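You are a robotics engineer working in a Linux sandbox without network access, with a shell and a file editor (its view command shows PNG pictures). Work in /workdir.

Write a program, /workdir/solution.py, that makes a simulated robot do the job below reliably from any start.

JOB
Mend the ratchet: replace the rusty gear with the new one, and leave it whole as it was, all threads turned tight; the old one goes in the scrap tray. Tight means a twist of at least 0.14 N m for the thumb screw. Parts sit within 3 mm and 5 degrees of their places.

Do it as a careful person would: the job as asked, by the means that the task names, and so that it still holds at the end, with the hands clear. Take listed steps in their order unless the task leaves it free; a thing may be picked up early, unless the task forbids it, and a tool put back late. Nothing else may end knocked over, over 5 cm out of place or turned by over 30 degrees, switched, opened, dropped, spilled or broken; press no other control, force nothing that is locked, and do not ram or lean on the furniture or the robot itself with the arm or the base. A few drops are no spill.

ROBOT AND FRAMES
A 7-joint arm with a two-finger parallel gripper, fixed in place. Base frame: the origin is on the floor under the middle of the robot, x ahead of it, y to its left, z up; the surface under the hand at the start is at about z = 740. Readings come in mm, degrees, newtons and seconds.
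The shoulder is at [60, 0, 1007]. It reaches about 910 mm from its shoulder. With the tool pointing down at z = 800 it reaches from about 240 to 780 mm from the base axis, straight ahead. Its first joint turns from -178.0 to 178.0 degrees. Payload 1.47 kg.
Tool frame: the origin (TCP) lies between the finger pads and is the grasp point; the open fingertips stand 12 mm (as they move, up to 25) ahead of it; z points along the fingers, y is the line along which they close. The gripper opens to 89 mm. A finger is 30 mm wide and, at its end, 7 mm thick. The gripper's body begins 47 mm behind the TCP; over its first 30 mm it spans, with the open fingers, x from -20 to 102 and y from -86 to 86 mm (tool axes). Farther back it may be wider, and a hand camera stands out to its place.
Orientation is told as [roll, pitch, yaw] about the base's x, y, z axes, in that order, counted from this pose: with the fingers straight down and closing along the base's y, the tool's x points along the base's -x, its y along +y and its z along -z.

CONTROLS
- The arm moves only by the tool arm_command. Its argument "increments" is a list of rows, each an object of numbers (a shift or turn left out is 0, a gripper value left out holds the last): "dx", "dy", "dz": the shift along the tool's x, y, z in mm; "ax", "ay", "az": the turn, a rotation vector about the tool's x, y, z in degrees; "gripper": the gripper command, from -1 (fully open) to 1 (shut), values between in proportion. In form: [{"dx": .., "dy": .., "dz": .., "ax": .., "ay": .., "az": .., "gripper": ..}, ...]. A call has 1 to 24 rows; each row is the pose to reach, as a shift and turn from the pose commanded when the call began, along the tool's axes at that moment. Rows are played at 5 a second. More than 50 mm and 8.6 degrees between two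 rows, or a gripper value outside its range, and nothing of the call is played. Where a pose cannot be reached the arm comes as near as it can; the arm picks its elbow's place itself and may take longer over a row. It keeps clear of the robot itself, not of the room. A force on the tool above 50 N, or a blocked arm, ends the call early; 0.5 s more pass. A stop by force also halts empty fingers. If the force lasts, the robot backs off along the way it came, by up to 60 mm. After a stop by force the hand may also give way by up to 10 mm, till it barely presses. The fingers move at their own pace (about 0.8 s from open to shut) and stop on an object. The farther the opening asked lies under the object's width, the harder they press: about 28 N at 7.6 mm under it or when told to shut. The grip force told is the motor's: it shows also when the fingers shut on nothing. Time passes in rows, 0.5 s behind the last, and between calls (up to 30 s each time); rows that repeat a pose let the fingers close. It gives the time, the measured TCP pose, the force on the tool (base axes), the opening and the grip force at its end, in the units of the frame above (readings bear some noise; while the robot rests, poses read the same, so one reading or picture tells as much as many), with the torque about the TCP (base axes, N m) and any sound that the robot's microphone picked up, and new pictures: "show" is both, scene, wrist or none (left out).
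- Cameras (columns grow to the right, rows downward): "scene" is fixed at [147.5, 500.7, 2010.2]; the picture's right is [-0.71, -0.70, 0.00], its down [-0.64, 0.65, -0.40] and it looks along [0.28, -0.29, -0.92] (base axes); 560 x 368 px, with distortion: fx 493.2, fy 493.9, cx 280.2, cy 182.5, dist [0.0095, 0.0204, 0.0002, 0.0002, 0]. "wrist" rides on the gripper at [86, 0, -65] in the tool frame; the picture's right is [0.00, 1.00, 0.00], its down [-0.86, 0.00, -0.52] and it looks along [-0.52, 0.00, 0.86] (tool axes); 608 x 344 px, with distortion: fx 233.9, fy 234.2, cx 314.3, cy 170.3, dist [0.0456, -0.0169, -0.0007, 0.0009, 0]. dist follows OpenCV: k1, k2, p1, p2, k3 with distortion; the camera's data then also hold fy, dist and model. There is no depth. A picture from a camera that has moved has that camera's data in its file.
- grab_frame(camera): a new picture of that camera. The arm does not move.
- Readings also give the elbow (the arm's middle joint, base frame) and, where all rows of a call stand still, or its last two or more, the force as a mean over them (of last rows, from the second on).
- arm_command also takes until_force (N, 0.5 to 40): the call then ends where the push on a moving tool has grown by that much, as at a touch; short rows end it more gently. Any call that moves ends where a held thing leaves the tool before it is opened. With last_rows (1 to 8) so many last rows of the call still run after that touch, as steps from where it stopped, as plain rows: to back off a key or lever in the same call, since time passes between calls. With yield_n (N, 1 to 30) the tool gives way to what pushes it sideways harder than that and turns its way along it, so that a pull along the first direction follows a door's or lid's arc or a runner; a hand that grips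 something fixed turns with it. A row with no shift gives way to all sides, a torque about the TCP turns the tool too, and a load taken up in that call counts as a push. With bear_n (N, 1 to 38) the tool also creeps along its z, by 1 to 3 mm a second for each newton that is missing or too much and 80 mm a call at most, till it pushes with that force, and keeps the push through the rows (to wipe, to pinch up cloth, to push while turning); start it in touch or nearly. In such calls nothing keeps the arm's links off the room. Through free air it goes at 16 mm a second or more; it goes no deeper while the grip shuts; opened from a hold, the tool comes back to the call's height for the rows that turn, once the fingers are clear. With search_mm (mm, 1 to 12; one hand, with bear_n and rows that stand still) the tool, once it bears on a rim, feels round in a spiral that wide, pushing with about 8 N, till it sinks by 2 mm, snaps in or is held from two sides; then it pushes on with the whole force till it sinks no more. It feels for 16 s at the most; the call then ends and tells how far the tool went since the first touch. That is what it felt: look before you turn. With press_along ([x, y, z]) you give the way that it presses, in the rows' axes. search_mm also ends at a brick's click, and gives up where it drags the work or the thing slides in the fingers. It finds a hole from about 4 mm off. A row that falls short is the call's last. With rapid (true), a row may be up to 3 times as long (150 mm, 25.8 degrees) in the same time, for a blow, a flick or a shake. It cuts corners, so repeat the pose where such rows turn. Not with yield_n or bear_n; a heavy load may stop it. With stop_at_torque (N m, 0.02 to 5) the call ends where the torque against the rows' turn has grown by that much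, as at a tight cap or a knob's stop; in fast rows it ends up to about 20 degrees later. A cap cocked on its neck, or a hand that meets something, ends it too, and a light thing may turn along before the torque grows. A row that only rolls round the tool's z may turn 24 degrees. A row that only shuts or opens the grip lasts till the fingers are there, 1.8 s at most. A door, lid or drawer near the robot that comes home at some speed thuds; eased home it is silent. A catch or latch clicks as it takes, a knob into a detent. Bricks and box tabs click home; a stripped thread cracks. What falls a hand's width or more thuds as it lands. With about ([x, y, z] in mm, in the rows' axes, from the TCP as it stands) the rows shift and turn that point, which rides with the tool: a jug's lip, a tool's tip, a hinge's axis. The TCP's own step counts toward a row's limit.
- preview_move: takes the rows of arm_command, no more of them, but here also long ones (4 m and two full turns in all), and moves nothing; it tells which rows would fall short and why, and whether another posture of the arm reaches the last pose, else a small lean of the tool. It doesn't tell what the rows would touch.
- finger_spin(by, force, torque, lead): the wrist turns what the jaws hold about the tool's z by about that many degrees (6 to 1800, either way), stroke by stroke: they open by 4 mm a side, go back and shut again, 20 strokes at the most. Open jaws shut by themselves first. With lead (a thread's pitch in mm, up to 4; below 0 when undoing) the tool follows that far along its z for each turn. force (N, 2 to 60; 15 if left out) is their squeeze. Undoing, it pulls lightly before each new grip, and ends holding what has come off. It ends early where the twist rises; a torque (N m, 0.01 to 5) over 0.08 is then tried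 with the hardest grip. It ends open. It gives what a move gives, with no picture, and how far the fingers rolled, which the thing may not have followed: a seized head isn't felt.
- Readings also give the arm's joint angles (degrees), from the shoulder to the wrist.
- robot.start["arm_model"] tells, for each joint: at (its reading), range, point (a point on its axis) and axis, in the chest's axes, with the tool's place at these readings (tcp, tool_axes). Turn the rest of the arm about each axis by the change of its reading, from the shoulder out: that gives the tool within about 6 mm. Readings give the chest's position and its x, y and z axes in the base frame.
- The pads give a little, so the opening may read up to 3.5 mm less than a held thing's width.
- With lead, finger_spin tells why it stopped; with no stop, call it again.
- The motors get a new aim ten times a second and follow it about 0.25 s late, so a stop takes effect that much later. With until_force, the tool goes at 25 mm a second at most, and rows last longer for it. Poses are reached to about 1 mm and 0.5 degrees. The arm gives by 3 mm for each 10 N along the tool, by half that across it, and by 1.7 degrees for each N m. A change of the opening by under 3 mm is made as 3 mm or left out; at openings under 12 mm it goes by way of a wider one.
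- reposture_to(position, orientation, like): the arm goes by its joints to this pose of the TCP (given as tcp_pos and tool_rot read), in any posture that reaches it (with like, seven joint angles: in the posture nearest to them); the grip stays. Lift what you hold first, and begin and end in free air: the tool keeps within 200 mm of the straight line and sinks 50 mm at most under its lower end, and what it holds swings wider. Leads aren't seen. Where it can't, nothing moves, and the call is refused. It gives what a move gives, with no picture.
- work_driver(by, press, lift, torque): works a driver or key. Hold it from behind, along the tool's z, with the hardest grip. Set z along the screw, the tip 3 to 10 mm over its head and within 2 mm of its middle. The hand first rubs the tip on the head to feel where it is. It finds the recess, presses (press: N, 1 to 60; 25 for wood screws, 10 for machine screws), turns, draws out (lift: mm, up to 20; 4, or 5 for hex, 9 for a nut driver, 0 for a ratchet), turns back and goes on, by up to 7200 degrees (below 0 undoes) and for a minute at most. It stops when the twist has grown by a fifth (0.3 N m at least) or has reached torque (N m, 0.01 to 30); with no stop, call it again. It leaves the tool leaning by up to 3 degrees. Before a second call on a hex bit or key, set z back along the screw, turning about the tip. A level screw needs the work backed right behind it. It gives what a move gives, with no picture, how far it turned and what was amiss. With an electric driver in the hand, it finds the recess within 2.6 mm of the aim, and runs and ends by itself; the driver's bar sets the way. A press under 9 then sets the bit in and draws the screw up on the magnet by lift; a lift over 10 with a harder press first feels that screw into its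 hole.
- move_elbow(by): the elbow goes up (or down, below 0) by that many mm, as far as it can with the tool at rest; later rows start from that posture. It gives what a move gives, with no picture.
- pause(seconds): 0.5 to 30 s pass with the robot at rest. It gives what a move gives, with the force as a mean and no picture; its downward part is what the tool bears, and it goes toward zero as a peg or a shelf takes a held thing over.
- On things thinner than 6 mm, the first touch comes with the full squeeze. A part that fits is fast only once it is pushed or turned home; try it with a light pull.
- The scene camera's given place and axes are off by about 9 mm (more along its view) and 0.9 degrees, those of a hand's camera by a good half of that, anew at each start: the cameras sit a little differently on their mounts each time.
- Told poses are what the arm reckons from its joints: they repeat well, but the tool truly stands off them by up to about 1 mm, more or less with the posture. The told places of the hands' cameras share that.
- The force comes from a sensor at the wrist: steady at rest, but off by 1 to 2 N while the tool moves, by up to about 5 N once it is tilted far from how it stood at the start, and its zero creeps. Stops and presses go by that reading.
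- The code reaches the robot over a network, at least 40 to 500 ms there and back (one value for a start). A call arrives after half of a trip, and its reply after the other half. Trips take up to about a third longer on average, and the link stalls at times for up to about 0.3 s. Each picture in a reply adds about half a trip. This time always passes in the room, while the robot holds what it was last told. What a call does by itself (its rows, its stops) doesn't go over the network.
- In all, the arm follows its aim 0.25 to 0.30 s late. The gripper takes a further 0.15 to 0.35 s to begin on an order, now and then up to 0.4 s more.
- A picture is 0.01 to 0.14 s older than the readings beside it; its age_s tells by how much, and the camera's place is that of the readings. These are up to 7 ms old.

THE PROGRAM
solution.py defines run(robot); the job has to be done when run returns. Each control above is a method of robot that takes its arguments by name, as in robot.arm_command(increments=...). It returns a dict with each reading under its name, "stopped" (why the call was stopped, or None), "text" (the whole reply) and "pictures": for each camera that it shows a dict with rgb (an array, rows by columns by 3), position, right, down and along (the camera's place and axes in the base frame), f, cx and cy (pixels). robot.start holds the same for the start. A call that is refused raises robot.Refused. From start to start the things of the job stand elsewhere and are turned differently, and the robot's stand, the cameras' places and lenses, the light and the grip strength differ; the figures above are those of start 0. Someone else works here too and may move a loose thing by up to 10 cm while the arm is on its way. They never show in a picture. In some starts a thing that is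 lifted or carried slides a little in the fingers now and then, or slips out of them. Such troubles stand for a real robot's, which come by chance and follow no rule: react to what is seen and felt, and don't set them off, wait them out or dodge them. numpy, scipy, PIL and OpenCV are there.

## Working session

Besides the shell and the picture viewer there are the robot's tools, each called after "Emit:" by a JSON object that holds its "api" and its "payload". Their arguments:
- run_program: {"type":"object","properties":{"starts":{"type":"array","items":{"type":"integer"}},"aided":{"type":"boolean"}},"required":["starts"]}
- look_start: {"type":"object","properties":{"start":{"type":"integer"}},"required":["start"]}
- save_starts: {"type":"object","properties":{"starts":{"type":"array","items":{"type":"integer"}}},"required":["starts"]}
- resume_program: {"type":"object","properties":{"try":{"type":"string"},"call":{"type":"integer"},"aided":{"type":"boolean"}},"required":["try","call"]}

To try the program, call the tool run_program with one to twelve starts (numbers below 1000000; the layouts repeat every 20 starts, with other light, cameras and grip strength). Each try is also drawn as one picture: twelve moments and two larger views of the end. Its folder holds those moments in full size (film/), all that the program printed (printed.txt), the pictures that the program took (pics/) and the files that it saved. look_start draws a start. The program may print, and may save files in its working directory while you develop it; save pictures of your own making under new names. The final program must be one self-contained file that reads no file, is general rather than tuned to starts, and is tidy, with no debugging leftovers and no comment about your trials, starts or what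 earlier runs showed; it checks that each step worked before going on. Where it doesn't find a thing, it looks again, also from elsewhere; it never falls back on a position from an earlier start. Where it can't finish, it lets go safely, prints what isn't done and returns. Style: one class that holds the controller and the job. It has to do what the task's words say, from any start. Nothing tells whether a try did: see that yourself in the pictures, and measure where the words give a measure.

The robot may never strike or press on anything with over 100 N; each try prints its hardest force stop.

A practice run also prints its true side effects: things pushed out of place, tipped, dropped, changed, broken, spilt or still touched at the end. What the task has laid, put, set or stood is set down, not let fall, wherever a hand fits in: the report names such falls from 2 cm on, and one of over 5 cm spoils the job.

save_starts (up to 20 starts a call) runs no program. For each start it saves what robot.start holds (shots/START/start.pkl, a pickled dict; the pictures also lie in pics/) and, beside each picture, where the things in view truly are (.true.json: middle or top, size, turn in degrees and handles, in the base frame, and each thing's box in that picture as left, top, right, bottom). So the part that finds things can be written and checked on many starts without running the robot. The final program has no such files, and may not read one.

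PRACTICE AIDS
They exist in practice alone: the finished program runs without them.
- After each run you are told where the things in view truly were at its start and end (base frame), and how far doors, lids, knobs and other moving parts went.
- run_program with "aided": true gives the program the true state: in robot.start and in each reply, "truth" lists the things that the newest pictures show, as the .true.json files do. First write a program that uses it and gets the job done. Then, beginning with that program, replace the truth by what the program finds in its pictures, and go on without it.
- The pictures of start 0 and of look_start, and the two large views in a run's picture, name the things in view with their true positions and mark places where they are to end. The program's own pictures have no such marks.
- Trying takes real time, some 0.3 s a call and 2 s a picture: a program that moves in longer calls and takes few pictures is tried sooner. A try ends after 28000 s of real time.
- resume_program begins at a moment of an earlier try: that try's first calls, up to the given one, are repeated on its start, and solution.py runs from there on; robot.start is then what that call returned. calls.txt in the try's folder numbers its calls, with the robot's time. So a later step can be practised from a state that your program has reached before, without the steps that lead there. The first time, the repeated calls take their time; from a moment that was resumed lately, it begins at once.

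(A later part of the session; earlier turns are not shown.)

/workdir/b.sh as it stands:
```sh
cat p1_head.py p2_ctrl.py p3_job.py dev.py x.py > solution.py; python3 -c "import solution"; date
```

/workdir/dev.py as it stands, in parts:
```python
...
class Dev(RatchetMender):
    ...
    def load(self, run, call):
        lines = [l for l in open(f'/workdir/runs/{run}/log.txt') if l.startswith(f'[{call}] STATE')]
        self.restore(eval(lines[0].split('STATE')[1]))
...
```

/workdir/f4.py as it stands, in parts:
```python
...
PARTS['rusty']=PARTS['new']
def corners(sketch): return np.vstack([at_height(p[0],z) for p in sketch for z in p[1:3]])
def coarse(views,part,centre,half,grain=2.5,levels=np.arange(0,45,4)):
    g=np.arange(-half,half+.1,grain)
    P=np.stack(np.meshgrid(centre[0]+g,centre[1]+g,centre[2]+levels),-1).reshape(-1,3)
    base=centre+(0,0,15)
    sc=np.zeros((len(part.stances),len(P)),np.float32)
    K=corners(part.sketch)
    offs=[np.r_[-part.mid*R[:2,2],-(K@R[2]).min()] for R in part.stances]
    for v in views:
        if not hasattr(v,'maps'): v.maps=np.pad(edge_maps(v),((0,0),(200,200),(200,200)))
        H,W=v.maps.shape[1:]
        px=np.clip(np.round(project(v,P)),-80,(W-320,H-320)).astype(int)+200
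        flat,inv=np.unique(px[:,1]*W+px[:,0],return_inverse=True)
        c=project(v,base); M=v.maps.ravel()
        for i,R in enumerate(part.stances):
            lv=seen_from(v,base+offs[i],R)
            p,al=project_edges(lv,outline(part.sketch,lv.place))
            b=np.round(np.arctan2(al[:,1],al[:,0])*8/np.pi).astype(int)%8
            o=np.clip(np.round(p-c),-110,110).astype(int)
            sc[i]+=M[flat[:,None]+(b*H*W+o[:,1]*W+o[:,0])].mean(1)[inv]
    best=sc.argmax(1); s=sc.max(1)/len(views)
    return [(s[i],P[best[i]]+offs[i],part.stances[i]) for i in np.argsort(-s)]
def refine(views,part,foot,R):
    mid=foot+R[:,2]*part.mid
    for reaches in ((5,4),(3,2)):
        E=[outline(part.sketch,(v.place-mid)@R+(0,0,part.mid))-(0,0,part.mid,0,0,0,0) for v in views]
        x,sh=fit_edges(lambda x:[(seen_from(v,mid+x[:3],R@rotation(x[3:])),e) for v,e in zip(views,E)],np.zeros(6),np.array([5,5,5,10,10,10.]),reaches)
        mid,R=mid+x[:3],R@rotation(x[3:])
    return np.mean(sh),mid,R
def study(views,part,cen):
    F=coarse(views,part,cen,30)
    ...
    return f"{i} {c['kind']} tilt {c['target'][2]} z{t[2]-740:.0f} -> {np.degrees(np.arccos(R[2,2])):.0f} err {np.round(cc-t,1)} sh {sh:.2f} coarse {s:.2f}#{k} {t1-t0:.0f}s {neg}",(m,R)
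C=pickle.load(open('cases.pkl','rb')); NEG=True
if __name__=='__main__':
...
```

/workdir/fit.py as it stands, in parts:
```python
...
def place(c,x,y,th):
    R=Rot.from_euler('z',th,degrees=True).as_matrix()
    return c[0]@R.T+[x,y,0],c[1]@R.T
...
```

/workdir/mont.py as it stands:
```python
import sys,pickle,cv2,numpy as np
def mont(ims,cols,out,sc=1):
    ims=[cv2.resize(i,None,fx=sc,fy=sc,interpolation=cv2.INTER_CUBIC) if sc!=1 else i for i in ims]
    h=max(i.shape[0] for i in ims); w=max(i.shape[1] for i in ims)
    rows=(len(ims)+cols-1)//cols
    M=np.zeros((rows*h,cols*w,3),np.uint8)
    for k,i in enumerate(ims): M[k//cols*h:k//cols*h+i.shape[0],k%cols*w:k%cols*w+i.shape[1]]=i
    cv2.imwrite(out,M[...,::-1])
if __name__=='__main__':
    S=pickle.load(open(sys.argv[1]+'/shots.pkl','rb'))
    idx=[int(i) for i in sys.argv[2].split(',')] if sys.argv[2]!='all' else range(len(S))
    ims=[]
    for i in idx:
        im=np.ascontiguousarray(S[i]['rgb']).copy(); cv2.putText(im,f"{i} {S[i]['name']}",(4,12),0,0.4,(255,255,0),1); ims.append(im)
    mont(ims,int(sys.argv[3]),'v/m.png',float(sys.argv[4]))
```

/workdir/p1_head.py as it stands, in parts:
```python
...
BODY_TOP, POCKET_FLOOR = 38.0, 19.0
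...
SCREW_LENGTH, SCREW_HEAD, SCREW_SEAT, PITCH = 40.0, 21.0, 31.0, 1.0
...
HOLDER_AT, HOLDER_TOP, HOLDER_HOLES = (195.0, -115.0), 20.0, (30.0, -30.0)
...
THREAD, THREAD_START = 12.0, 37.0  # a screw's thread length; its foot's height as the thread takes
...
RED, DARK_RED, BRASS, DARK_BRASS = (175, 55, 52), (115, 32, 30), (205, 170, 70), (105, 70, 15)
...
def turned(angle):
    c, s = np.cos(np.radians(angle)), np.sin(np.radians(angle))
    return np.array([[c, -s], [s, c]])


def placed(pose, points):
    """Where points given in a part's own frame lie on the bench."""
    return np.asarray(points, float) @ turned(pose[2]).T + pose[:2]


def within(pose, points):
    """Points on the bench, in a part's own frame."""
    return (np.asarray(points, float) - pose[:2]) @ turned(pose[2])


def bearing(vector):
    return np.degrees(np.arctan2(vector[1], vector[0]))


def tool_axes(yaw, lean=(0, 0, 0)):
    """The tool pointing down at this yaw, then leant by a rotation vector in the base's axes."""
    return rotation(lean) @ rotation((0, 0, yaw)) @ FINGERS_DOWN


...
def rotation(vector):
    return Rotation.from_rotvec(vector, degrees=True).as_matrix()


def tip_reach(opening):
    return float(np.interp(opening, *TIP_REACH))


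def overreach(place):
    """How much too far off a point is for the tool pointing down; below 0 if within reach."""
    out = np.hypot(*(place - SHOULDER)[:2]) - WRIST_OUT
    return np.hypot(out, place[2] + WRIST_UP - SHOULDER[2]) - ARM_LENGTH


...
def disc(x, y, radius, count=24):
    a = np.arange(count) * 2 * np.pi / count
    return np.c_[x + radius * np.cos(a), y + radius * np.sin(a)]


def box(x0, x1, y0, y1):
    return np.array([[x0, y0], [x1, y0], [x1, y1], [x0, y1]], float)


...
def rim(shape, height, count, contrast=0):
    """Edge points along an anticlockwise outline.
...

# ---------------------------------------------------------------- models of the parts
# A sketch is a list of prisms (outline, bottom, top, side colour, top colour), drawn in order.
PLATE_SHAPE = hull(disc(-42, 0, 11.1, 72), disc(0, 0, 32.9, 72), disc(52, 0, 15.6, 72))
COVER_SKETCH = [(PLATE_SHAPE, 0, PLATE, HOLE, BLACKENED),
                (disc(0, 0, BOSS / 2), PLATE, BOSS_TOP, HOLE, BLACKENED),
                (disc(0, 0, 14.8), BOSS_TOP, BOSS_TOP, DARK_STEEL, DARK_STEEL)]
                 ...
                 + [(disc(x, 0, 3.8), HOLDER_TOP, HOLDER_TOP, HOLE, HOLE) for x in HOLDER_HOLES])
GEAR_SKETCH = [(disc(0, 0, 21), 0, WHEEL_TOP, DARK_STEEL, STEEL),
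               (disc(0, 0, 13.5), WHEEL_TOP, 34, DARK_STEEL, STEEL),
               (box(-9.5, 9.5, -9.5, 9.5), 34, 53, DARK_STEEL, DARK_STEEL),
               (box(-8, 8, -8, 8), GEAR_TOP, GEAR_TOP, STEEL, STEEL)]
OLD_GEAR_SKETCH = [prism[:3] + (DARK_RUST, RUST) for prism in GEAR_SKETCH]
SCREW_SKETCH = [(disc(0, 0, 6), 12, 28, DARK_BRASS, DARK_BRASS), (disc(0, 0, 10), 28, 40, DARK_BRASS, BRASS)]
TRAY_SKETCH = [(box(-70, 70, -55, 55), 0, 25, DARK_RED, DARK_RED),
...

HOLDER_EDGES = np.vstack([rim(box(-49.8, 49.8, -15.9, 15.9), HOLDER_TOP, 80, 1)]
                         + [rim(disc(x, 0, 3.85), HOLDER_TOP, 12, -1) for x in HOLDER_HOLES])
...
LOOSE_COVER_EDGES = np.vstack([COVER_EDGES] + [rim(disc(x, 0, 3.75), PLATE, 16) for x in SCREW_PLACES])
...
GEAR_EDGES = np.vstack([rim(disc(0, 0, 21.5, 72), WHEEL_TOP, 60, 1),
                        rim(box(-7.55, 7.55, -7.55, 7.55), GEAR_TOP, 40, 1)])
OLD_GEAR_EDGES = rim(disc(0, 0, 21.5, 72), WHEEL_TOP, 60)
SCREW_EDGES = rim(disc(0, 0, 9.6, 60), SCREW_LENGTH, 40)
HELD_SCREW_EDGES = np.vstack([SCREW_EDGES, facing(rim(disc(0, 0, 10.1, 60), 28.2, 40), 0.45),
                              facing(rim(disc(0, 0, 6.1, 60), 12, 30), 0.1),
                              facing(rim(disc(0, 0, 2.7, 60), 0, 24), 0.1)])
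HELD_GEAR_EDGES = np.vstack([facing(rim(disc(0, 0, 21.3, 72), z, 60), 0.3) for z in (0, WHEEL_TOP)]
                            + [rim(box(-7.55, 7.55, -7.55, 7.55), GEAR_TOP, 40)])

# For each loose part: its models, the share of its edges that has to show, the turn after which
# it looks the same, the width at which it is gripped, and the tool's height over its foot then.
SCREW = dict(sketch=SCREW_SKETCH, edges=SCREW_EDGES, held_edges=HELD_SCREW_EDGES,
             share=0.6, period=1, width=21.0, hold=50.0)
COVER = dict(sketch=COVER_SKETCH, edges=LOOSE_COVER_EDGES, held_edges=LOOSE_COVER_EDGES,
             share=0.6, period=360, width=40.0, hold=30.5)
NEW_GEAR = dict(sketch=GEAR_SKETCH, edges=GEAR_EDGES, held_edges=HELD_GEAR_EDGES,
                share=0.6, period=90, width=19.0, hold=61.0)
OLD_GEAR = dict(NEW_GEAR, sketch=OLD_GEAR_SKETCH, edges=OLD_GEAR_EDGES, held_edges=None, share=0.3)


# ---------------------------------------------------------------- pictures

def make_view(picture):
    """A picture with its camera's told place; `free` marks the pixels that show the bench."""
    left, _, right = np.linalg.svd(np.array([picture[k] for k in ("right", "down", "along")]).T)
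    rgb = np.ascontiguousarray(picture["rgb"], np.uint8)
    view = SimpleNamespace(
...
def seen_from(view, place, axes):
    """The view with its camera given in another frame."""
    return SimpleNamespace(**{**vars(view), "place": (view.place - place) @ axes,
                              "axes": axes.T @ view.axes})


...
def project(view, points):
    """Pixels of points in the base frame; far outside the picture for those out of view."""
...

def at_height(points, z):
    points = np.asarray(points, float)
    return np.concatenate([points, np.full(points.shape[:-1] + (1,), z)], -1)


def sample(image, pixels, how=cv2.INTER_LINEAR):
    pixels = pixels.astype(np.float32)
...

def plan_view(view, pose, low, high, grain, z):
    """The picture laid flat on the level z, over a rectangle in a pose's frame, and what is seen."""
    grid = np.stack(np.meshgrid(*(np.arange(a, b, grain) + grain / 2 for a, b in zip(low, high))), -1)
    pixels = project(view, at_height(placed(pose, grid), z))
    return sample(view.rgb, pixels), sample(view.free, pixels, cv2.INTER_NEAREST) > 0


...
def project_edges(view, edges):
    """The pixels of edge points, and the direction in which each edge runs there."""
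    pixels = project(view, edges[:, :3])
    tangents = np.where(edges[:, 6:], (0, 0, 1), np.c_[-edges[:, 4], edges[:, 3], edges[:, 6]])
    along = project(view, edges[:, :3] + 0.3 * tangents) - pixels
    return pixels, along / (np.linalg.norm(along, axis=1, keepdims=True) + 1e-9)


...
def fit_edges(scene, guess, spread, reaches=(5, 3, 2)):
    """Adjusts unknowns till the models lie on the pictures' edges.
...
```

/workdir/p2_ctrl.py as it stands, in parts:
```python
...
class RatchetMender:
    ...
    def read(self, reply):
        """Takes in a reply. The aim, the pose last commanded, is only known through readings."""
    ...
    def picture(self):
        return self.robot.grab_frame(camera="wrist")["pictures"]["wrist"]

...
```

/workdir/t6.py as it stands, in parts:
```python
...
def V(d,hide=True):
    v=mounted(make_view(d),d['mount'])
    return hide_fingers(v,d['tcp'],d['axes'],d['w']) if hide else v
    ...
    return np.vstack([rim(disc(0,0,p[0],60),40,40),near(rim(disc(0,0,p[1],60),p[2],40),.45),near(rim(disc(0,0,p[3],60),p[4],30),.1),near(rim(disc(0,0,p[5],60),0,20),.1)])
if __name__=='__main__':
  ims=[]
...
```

View /workdir/v/m.png

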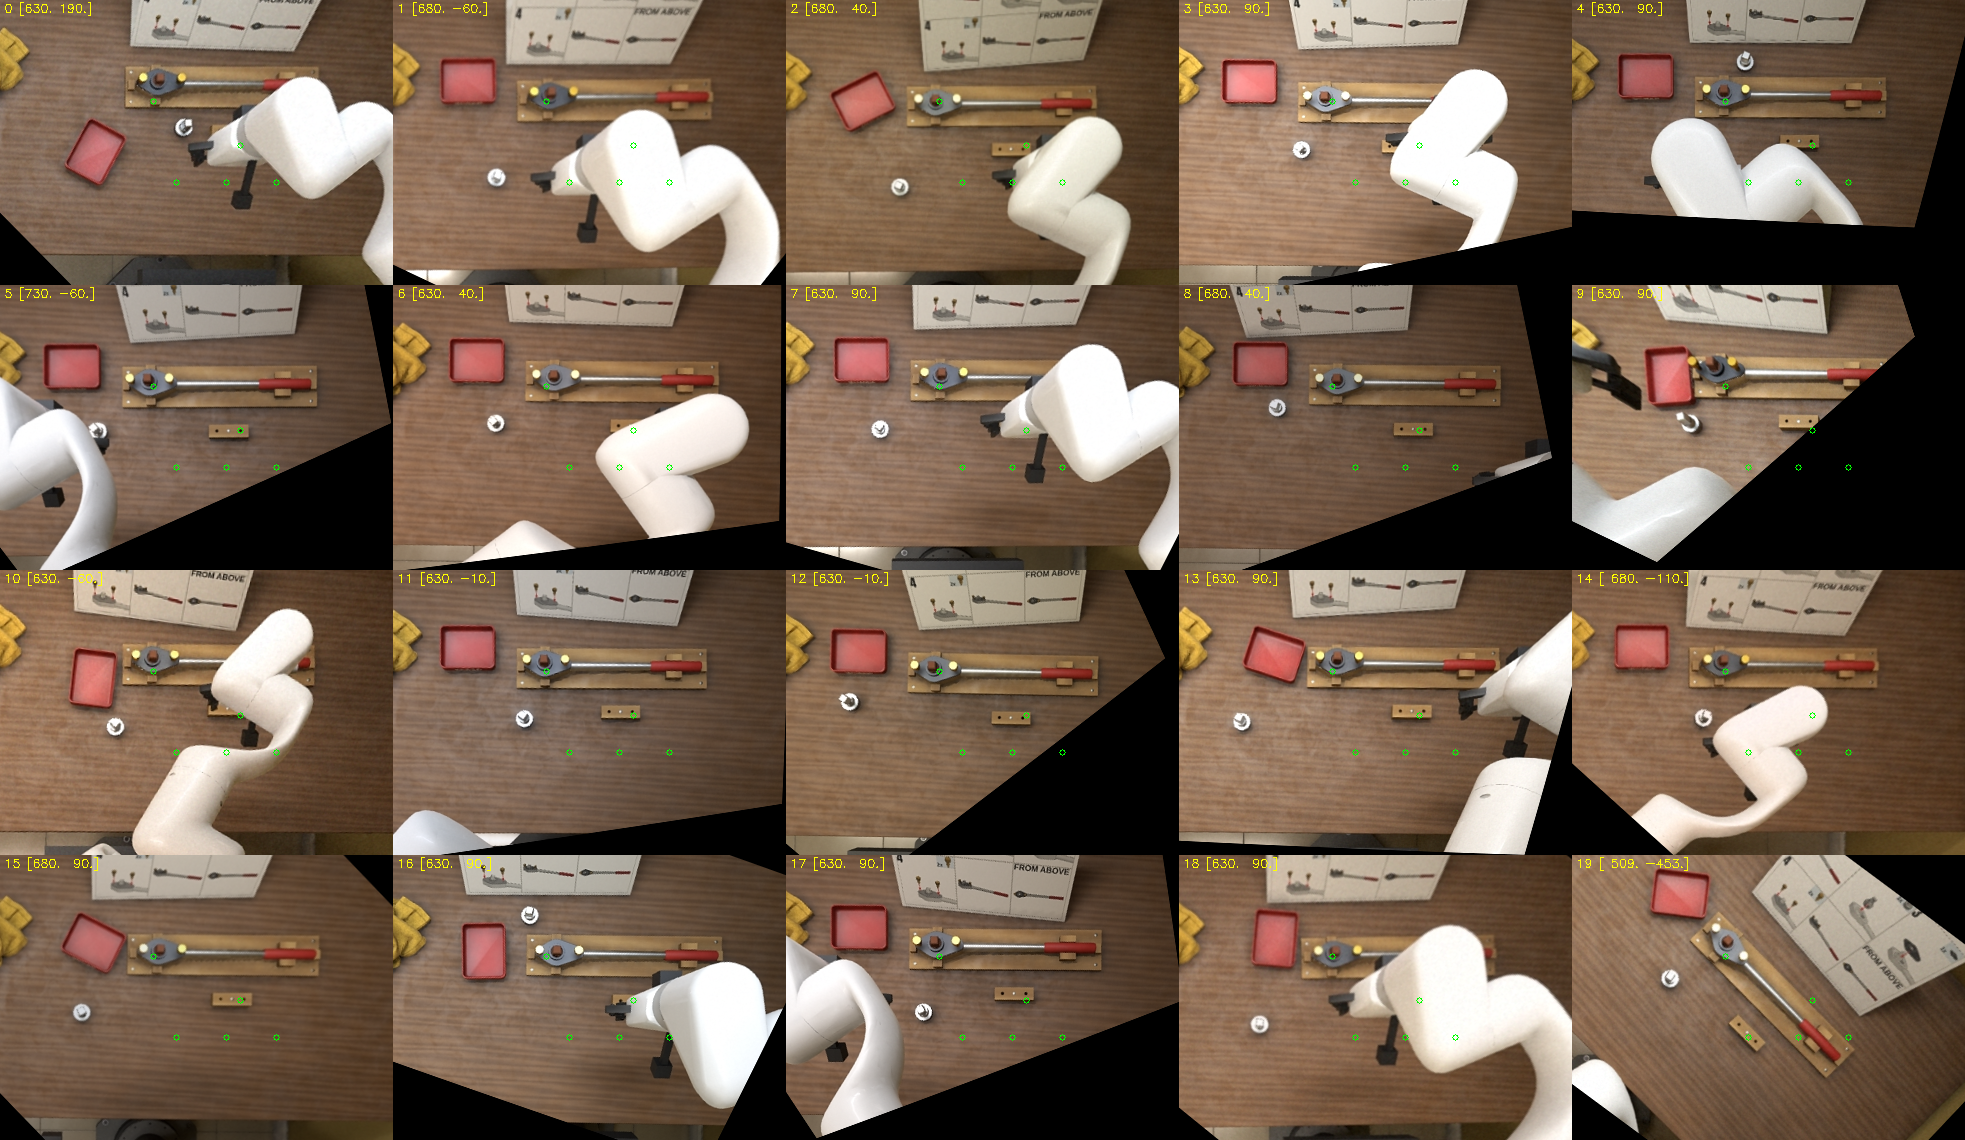

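```bash
cd /workdir && cp p1_head.py bak_p1.py && cp p2_ctrl.py bak_p2.py && cp p3_job.py bak_p3.py && python3 - <<'E'
s=open('p1_head.py').read()
def rep(a,b):
    global s
    assert s.count(a)==1,(s.count(a),a)
    s=s.replace(a,b)
rep('''def tool_axes(yaw, lean=(0, 0, 0)):''','''def leaning(tilt, toward):
    """The rotation vector that tilts the upright toward a bearing."""
    return np.r_[turned(toward) @ (0, tilt), 0]


def tool_axes(yaw, lean=(0, 0, 0)):''')
rep('''def overreach(place):''','''def hand_points(width, opening):
    """Points on the hand's underside in the tool's axes, for fingers that shut down to a width."""
    tip, gap = tip_reach(width), opening / 2
    finger = [(width / 2 + 2, tip), (gap, tip), (gap + 7, tip), (gap + 13, 5), (gap + 26, -22)]
    return np.array([(x, side * y, z) for x in (-15, -7, 0, 7, 15) for y, z in finger for side in (-1, 1)]
                    + [(x, y, -47) for x in (-20, 20) for y in np.linspace(-86, 86, 12)]
                    + [(x, y, -47) for x in (45, 75, 102) for y in (-25, -8, 8, 25)])


def overreach(place):''')
rep('''# ---------------------------------------------------------------- models of the parts''','''def corners(sketch):
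    return np.vstack([at_height(shape, z) for shape, *heights, _, _ in sketch for z in heights])


def outline(sketch, eye):
    """The edges of a sketch that show from an eye in its own frame."""
    rows = []
    for shape, low, high, *_ in sketch:
        rows += [rim(shape, z, int(cv2.arcLength(np.float32(shape), True) / 3)) for z in {low, high}]
        ahead, aside = -within((*eye[:2], bearing(eye)), shape).T
        for corner in shape[np.argsort(np.arctan2(aside, ahead))[[0, -1]]]:
            rows += [[*corner, z, *corner / np.linalg.norm(corner), 0, 1] for z in np.arange(low + 1, high, 2)]
    edges = np.vstack(rows)
    rays = (eye - edges[:, :3]) / np.linalg.norm(eye - edges[:, :3], axis=1, keepdims=True)
    points = edges[:, None, :3] + np.geomspace(1.5, 50, 10)[:, None] * rays[:, None]
    hidden = np.zeros(len(edges), bool)
    for shape, low, high, *_ in sketch:
        sides = rim(shape, 0, 16)
        inside = points[..., :2] @ sides[:, 3:5].T < (sides[:, :2] * sides[:, 3:5]).sum(1) - 0.6
        hidden |= (inside.all(2) & (points[..., 2] > low) & (points[..., 2] < high)).any(1)
    return edges[~hidden]


def stances(tilts, step, turns):
    """Ways to lie: the axes for each tilt, toward bearings all round, at each turn."""
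    return [rotation(leaning(tilt, toward)) @ rotation((0, 0, turn)) for tilt in tilts
            for toward in range(0, 360, step if tilt % 180 else 360) for turn in turns]


# ---------------------------------------------------------------- models of the parts''')
rep("GEAR_SKETCH = [(disc(0, 0, 21), 0,","GEAR_SKETCH = [(disc(0, 0, 21.6), 0,")
rep('''SCREW_SKETCH = [(disc(0, 0, 6), 12, 28, DARK_BRASS, DARK_BRASS), (disc(0, 0, 10), 28, 40, DARK_BRASS, BRASS)]''',
'''SCREW_SKETCH = [(disc(0, 0, 2.9), 0, THREAD, DARK_BRASS, DARK_BRASS),
                (disc(0, 0, 6.05), THREAD, 28, DARK_BRASS, DARK_BRASS),
                (disc(0, 0, 10.2), 28, SCREW_LENGTH, DARK_BRASS, BRASS)]''')
rep('''HOLDER_EDGES = np.vstack(''','''# What the hand has to keep off, as outlines and heights. The leaflet leans away behind the ratchet.
RATCHET_BLOCKS = ([(box(-75, 415, -50, 50), 12), (PLATE_SHAPE, BODY_TOP), (box(60, 400, -12, 12), 37),
                   (box(-12, 12, -46, 46), 30), (box(-67, -50, -11, 11), 30), (box(325, 355, -28, 28), 30)]
                  + [(box(-150, 450, 105 + 0.7 * z, 300), z + 20) for z in range(0, 240, 20)])
HOLDER_BLOCKS = [(box(-50, 50, -16, 16), HOLDER_TOP)]
TRAY_BLOCKS = ([(box(-70, 70, y - 3, y + 3), 25) for y in (-52, 52)]
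               + [(box(x - 3, x + 3, -55, 55), 25) for x in (-67, 67)])

HOLDER_EDGES = np.vstack(''')
a=s.index('# For each loose part'); b=s.index('# ---------------------------------------------------------------- pictures')
s=s[:a]+'''# For each loose part: its models, the share of its edges that has to show, the turn after which
# it looks the same, the width at which it is gripped, and the tool's height over its foot then.
# For when it has fallen: the ways it may lie, the heights and widths at which it can be gripped
# from the side, and the tilt from which it rights itself.
SCREW = dict(sketch=SCREW_SKETCH, edges=SCREW_EDGES, held_edges=HELD_SCREW_EDGES,
             share=0.6, period=1, width=21.0, hold=50.0,
             stances=stances((0, 35, 75, 110, 180), 15, [0]), sides=[(34, 21.0)], slack=0)
COVER = dict(sketch=COVER_SKETCH, edges=LOOSE_COVER_EDGES, held_edges=LOOSE_COVER_EDGES,
             share=0.6, period=360, width=40.0, hold=30.5,
             stances=stances((0, 20), 60, range(0, 360, 10)), sides=[], slack=0)
NEW_GEAR = dict(sketch=GEAR_SKETCH, edges=GEAR_EDGES, held_edges=HELD_GEAR_EDGES,
                share=0.6, period=90, width=19.0, hold=61.0,
                stances=stances((0, 30, 65, 108), 15, (0, 45)), sides=[(9, 44.0), (48, 21.0)], slack=28)
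OLD_GEAR = dict(NEW_GEAR, sketch=OLD_GEAR_SKETCH, edges=OLD_GEAR_EDGES, held_edges=None, share=0.3)


'''+s[b:]
s+='''

def changes(before, after, frame, level):
    """Up to ten places where two rounds of pictures from the same poses differ."""
    low, high, grain, near = np.array([-330, -330]), (470, 180), 2, np.ones((3, 3), np.uint8)
    grid, total, weight = plan_grid(frame, low, high, grain), 0, 1e-20
    for pair in zip(before, after):
        images, masks = zip(*(plan_view(view, frame, low, high, grain, level) for view in pair))
        seen = cv2.erode(np.uint8(masks[0] & masks[1]), near, iterations=3) > 0
        old, new = (np.sqrt(cv2.GaussianBlur(np.float32(image), (0, 0), 1)) for image in images)
        new *= np.median(old[seen], axis=0) / np.median(new[seen], axis=0)
        beyond = np.maximum(np.maximum(new - cv2.dilate(old, near), cv2.erode(old, near) - new), 0)
        trust = seen / (((grid - pair[1].place[:2]) ** 2).sum(2) + 100 ** 2) ** 3
        total, weight = total + trust * np.linalg.norm(beyond, axis=2), weight + trust
    difference, places = cv2.GaussianBlur(np.minimum(total / weight, 2), (0, 0), 4), []
    while difference.max() > 0.35 and len(places) < 10:
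        places.append(grid.reshape(-1, 2)[difference.argmax()])
        difference[np.linalg.norm(grid - places[-1], axis=2) < 45] = 0
    return places


def edge_maps(view):
    """How clear an edge each pixel has, for eight directions, as one tall picture."""
    right, down = (cv2.Sobel(np.sqrt(view.smooth), -1, *way) / 8 for way in ((1, 0), (0, 1)))
    slopes = [np.linalg.norm(down * np.cos(a) - right * np.sin(a), axis=2) for a in np.arange(8) * np.pi / 8]
    maps = [np.clip((slopes[k] - slopes[k - 4]) / 0.15, 0, 1) * view.free for k in range(8)]
    return cv2.GaussianBlur(np.float32(np.vstack(maps)), (0, 0), 1)


def likely_poses(views, part, centre):
    """The best foot and axes for each of a part's stances near a point of the bench, best first."""
    steps, up = np.arange(-40, 41, 2.5), np.array([0, 0, 15.0])
    places = centre + np.stack(np.meshgrid(steps, steps, np.arange(0, 41, 4)), -1).reshape(-1, 3)
    points = corners(part.sketch)
    feet = [-np.r_[axes[:2] @ points.mean(0), (points @ axes[2]).min()] for axes in part.stances]
    scores = np.zeros((len(feet), len(places)), np.float32)
    for view in views:
        maps, pixels = edge_maps(view), project(view, places + up)
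        slopes = [project(view, places + up + way) - pixels for way in np.eye(3)]
        columns, rows = np.float32(slopes + [pixels]).T
        for score, foot, axes in zip(scores, feet, part.stances):
            local = seen_from(view, centre + foot, axes)
            edges = outline(part.sketch, local.place)
            layer = np.round(bearing(project_edges(local, edges)[1].T) / 22.5) % 8
            offsets = np.float32(at_height(edges[:, :3] @ axes.T + foot - up, 1)).T
            score += cv2.remap(maps, columns @ offsets, rows @ offsets + np.float32(layer * len(view.rgb)),
                               cv2.INTER_NEAREST).mean(1)
    return [(places[scores[k].argmax()] + feet[k], part.stances[k]) for k in np.argsort(-scores.max(1))]


def fit_free_pose(views, sketch, foot, axes):
    """How well a sketch that may lie any way fits the pictures, and its foot and axes then."""
    middle = corners(sketch).mean(0)

    def moved(x):
        now = axes @ rotation(x[3:])
        return foot + x[:3] + (axes - now) @ middle, now

    for reaches in ((5, 4), (4, 3), (3, 2)):
        outlines = [outline(sketch, (view.place - foot) @ axes) for view in views]
        step, shares = fit_edges(lambda x: zip((seen_from(view, *moved(x)) for view in views), outlines),
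                                 np.zeros(6), np.repeat([5.0, 10.0], 3), reaches)
        foot, axes = moved(step)
    return np.mean(shares), foot, axes
'''
rep('''def plan_view(view, pose, low, high, grain, z):
    """The picture laid flat on the level z, over a rectangle in a pose's frame, and what is seen."""
    grid = np.stack(np.meshgrid(*(np.arange(a, b, grain) + grain / 2 for a, b in zip(low, high))), -1)
    pixels = project(view, at_height(placed(pose, grid), z))
''','''def plan_grid(pose, low, high, grain):
    """Points on the bench that fill a rectangle in a pose's frame."""
    steps = (np.arange(a, b, grain) + grain / 2 for a, b in zip(low, high))
    return placed(pose, np.stack(np.meshgrid(*steps), -1))


def plan_view(view, pose, low, high, grain, z):
    """The picture laid flat on the level z over such a rectangle, and what of it is seen."""
    pixels = project(view, at_height(plan_grid(pose, low, high, grain), z))
''')
rep('''def at_height(points, z):
    points = np.asarray(points, float)
    return np.concatenate([points, np.full(points.shape[:-1] + (1,), z)], -1)


''','')
rep('''def bearing(vector):''','''def at_height(points, z):
    points = np.asarray(points, float)
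    return np.concatenate([points, np.full(points.shape[:-1] + (1,), z)], -1)


def bearing(vector):''')
open('p1_head.py','w').write(s)
E
cat > f8.py <<'E'
from t6 import *
import sys,time
C=pickle.load(open('cases.pkl','rb'))
P={k:SimpleNamespace(**d) for k,d in dict(screw=SCREW,cover=COVER,new=NEW_GEAR,rusty=OLD_GEAR).items()}
def study(views,part,cen):
    fits=[fit_free_pose(views,part.sketch,*p) for p in likely_poses(views,part,cen)[:16]]
    low=lambda f:(corners(part.sketch)@f[2][2]).min()+f[1][2]-cen[2]
    return max(fits,key=lambda f:f[0]-(low(f)<-4))
def job(i):
    c=C[i]; part=P[c['kind']]; views=[V(d) for d in c['near']]
    rng=np.random.default_rng(i); t=np.array(c['target'][0]); t0=time.time(); ch=''
    if i and C[i-1]['run']==c['run']:
        pl=changes([V(d) for d in C[i-1]['far']],[V(d) for d in c['far']],c['ratchet'],c['bench']+12)
        ds=[np.linalg.norm(p-t[:2]) for p in pl]; ch=f"peaks {len(pl)} nearest {min(ds,default=999):.0f}"
    cen=np.r_[t[:2]+rng.uniform(-28,28,2),c['bench']]
    sh,f,R=study(views,part,cen)
    cc=f+R@dict(cover=(7.4,0,7.3),screw=(0,0,20)).get(c['kind'],(0,0,27.3))
    return f"{i} {c['kind']} tilt {c['target'][2]} z{t[2]-740:.0f} -> {np.degrees(np.arccos(R[2,2])):.0f} err {np.round(cc-t,1)} sh {sh:.2f} {time.time()-t0:.0f}s {ch}"
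if __name__=='__main__':
    import multiprocessing as mp
    cv2.setNumThreads(1)
    with mp.Pool(2) as p:
        for r in p.imap(job,[int(a) for a in sys.argv[1].split(',')] if len(sys.argv)>1 else sorted(range(len(C)),key=lambda i:C[i]['kind']),1): print(r,flush=True)
E
export OMP_NUM_THREADS=1 OPENBLAS_NUM_THREADS=1; timeout 570 python3 f8.py
```

```text
2 cover tilt 16 z18 -> 15 err [ 0.8  0.7 -0.6] sh 0.84 12s peaks 10 nearest 11
7 cover tilt 12 z14 -> 12 err [ 0.3 -0.8 -0. ] sh 0.84 13s peaks 10 nearest 10
12 cover tilt 12 z20 -> 12 err [-0.5  0.4 -1.2] sh 0.87 13s peaks 10 nearest 4
17 cover tilt 12 z17 -> 11 err [ 0.7  0.8 -0.5] sh 0.87 14s peaks 8 nearest 16
22 cover tilt 23 z21 -> 23 err [ 0.8 -0.6 -0.7] sh 0.84 12s peaks 10 nearest 11
26 cover tilt 38 z27 -> 38 err [ 0.2  0.8 -0.9] sh 0.65 16s peaks 9 nearest 16
31 cover tilt 53 z66 -> 9 err [ 11.7   3.4 -23.8] sh 0.35 18s peaks 6 nearest 18
34 cover tilt 15 z16 -> 14 err [ 0.4  0.4 -1.1] sh 0.83 19s peaks 10 nearest 6
37 cover tilt 0 z7 -> 1 err [ 0.2  0.3 -0.7] sh 0.87 18s peaks 9 nearest 15
42 cover tilt 26 z22 -> 25 err [ 0.3  0.1 -1.8] sh 0.70 18s peaks 9 nearest 5
47 cover tilt 36 z68 -> 31 err [ 0.6  1.  -0.8] sh 0.50 19s peaks 5 nearest 19
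52 cover tilt 12 z19 -> 13 err [ 0.5 -0.3 -0.3] sh 0.90 20s peaks 9 nearest 8
4 new tilt 110 z17 -> 112 err [ 0.6  0.1 -0.1] sh 0.70 10s peaks 5 nearest 19
9 new tilt 105 z19 -> 106 err [-0.2 -0.1 -0.6] sh 0.71 11s peaks 8 nearest 17
14 new tilt 110 z17 -> 111 err [ 0.   0.8 -0.5] sh 0.62 11s peaks 7 nearest 10
19 new tilt 110 z17 -> 111 err [ 0.1  0.4 -0. ] sh 0.71 9s peaks 4 nearest 14
28 new tilt 0 z65 -> 1 err [-0.3  1.3  0.7] sh 0.69 11s peaks 10 nearest 23
39 new tilt 104 z19 -> 105 err [-0.4  0.5 -1.1] sh 0.70 11s peaks 4 nearest 15
44 new tilt 128 z24 -> 109 err [ 19.1 -32.2   0.1] sh 0.40 9s peaks 6 nearest 22
49 new tilt 110 z17 -> 112 err [-0.5  0.1 -0.7] sh 0.71 11s peaks 6 nearest 21
54 new tilt 0 z39 -> 1 err [ 0.3 -0.2  0. ] sh 0.77 10s peaks 4 nearest 16
3 rusty tilt 0 z65 -> 1 err [0.4 1.  0.6] sh 0.61 9s peaks 3 nearest 11
8 rusty tilt 66 z50 -> 66 err [ 0.2 -0.7 -0.1] sh 0.62 11s peaks 4 nearest 17
13 rusty tilt 0 z31 -> 1 err [ 0.1 -0.3  0.6] sh 0.64 11s peaks 2 nearest 0
18 rusty tilt 110 z21 -> 110 err [0.4 1.  0.4] sh 0.71 10s peaks 5 nearest 9
23 rusty tilt 110 z17 -> 110 err [ 0.4 -0.1  0.2] sh 0.75 11s peaks 5 nearest 14
27 rusty tilt 0 z28 -> 1 err [-0.4  1.  -1.8] sh 0.62 10s peaks 10 nearest 8
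38 rusty tilt 0 z66 -> 1 err [ 0.1  0.1 -0.4] sh 0.60 10s peaks 3 nearest 7
43 rusty tilt 110 z17 -> 112 err [ 0.6  0.2 -0. ] sh 0.64 9s peaks 8 nearest 11
48 rusty tilt 57 z33 -> 55 err [-0.5  0.6 -0.4] sh 0.44 10s peaks 10 nearest 12
53 rusty tilt 110 z21 -> 109 err [-0.4  0.1 -0.1] sh 0.72 10s peaks 3 nearest 14
0 screw tilt 75 z8 -> 77 err [-0.1  0.6 -1.4] sh 0.78 3s 
1 screw tilt 75 z8 -> 75 err [-0.   1.1 -1. ] sh 0.82 3s peaks 2 nearest 11
5 screw tilt 75 z8 -> 76 err [ 0.2 -1.  -0.6] sh 0.80 3s 
6 screw tilt 180 z20 -> 76 err [-41.   15.3 -13.2] sh 0.83 3s peaks 2 nearest 6
10 screw tilt 75 z8 -> 76 err [ 0.2  0.4 -1.1] sh 0.83 3s 
11 screw tilt 75 z8 -> 75 err [-0.5 -0.3 -2.1] sh 0.81 3s peaks 2 nearest 15
15 screw tilt 75 z8 -> 76 err [ 0.3  0.6 -0.9] sh 0.84 3s 
16 screw tilt 75 z8 -> 74 err [-0.2  0.3 -0.7] sh 0.79 3s peaks 2 nearest 11
20 screw tilt 75 z8 -> 76 err [ 0.7 -0.5 -1.6] sh 0.80 3s 
21 screw tilt 75 z8 -> 75 err [-0.3 -0.7 -1.4] sh 0.86 3s peaks 2 nearest 17
24 screw tilt 75 z8 -> 75 err [ 0.2  0.4 -0.9] sh 0.75 3s 
25 screw tilt 75 z8 -> 76 err [-0.5  0.  -1.7] sh 0.84 3s peaks 2 nearest 11
29 screw tilt 75 z28 -> 74 err [ 0.1 -1.  -0.7] sh 0.76 3s 
30 screw tilt 75 z8 -> 74 err [ 0.3 -1.  -1.6] sh 0.79 3s peaks 2 nearest 16
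32 screw tilt 76 z20 -> 74 err [-0.1 -0.3 -0.5] sh 0.73 3s 
33 screw tilt 75 z8 -> 76 err [-0.2  0.4 -1.6] sh 0.82 4s peaks 2 nearest 2
35 screw tilt 75 z8 -> 75 err [ 0.7  1.1 -1. ] sh 0.80 3s 
36 screw tilt 75 z8 -> 76 err [-0.1  0.1 -0.6] sh 0.84 3s peaks 2 nearest 8
40 screw tilt 180 z40 -> 179 err [0.4 0.6 1.1] sh 0.63 3s 
41 screw tilt 32 z18 -> 30 err [-0.  -0.4  0. ] sh 0.78 3s peaks 2 nearest 7
45 screw tilt 76 z8 -> 76 err [-0.2 -0.2 -1.6] sh 0.74 2s 
46 screw tilt 75 z8 -> 75 err [-0.8  0.2 -1.1] sh 0.81 2s peaks 2 nearest 14
50 screw tilt 75 z8 -> 74 err [ 1.4 -0.3 -0.5] sh 0.69 3s 
51 screw tilt 75 z8 -> 74 err [-0.3 -0.3 -1.1] sh 0.83 3s peaks 2 nearest 16
```

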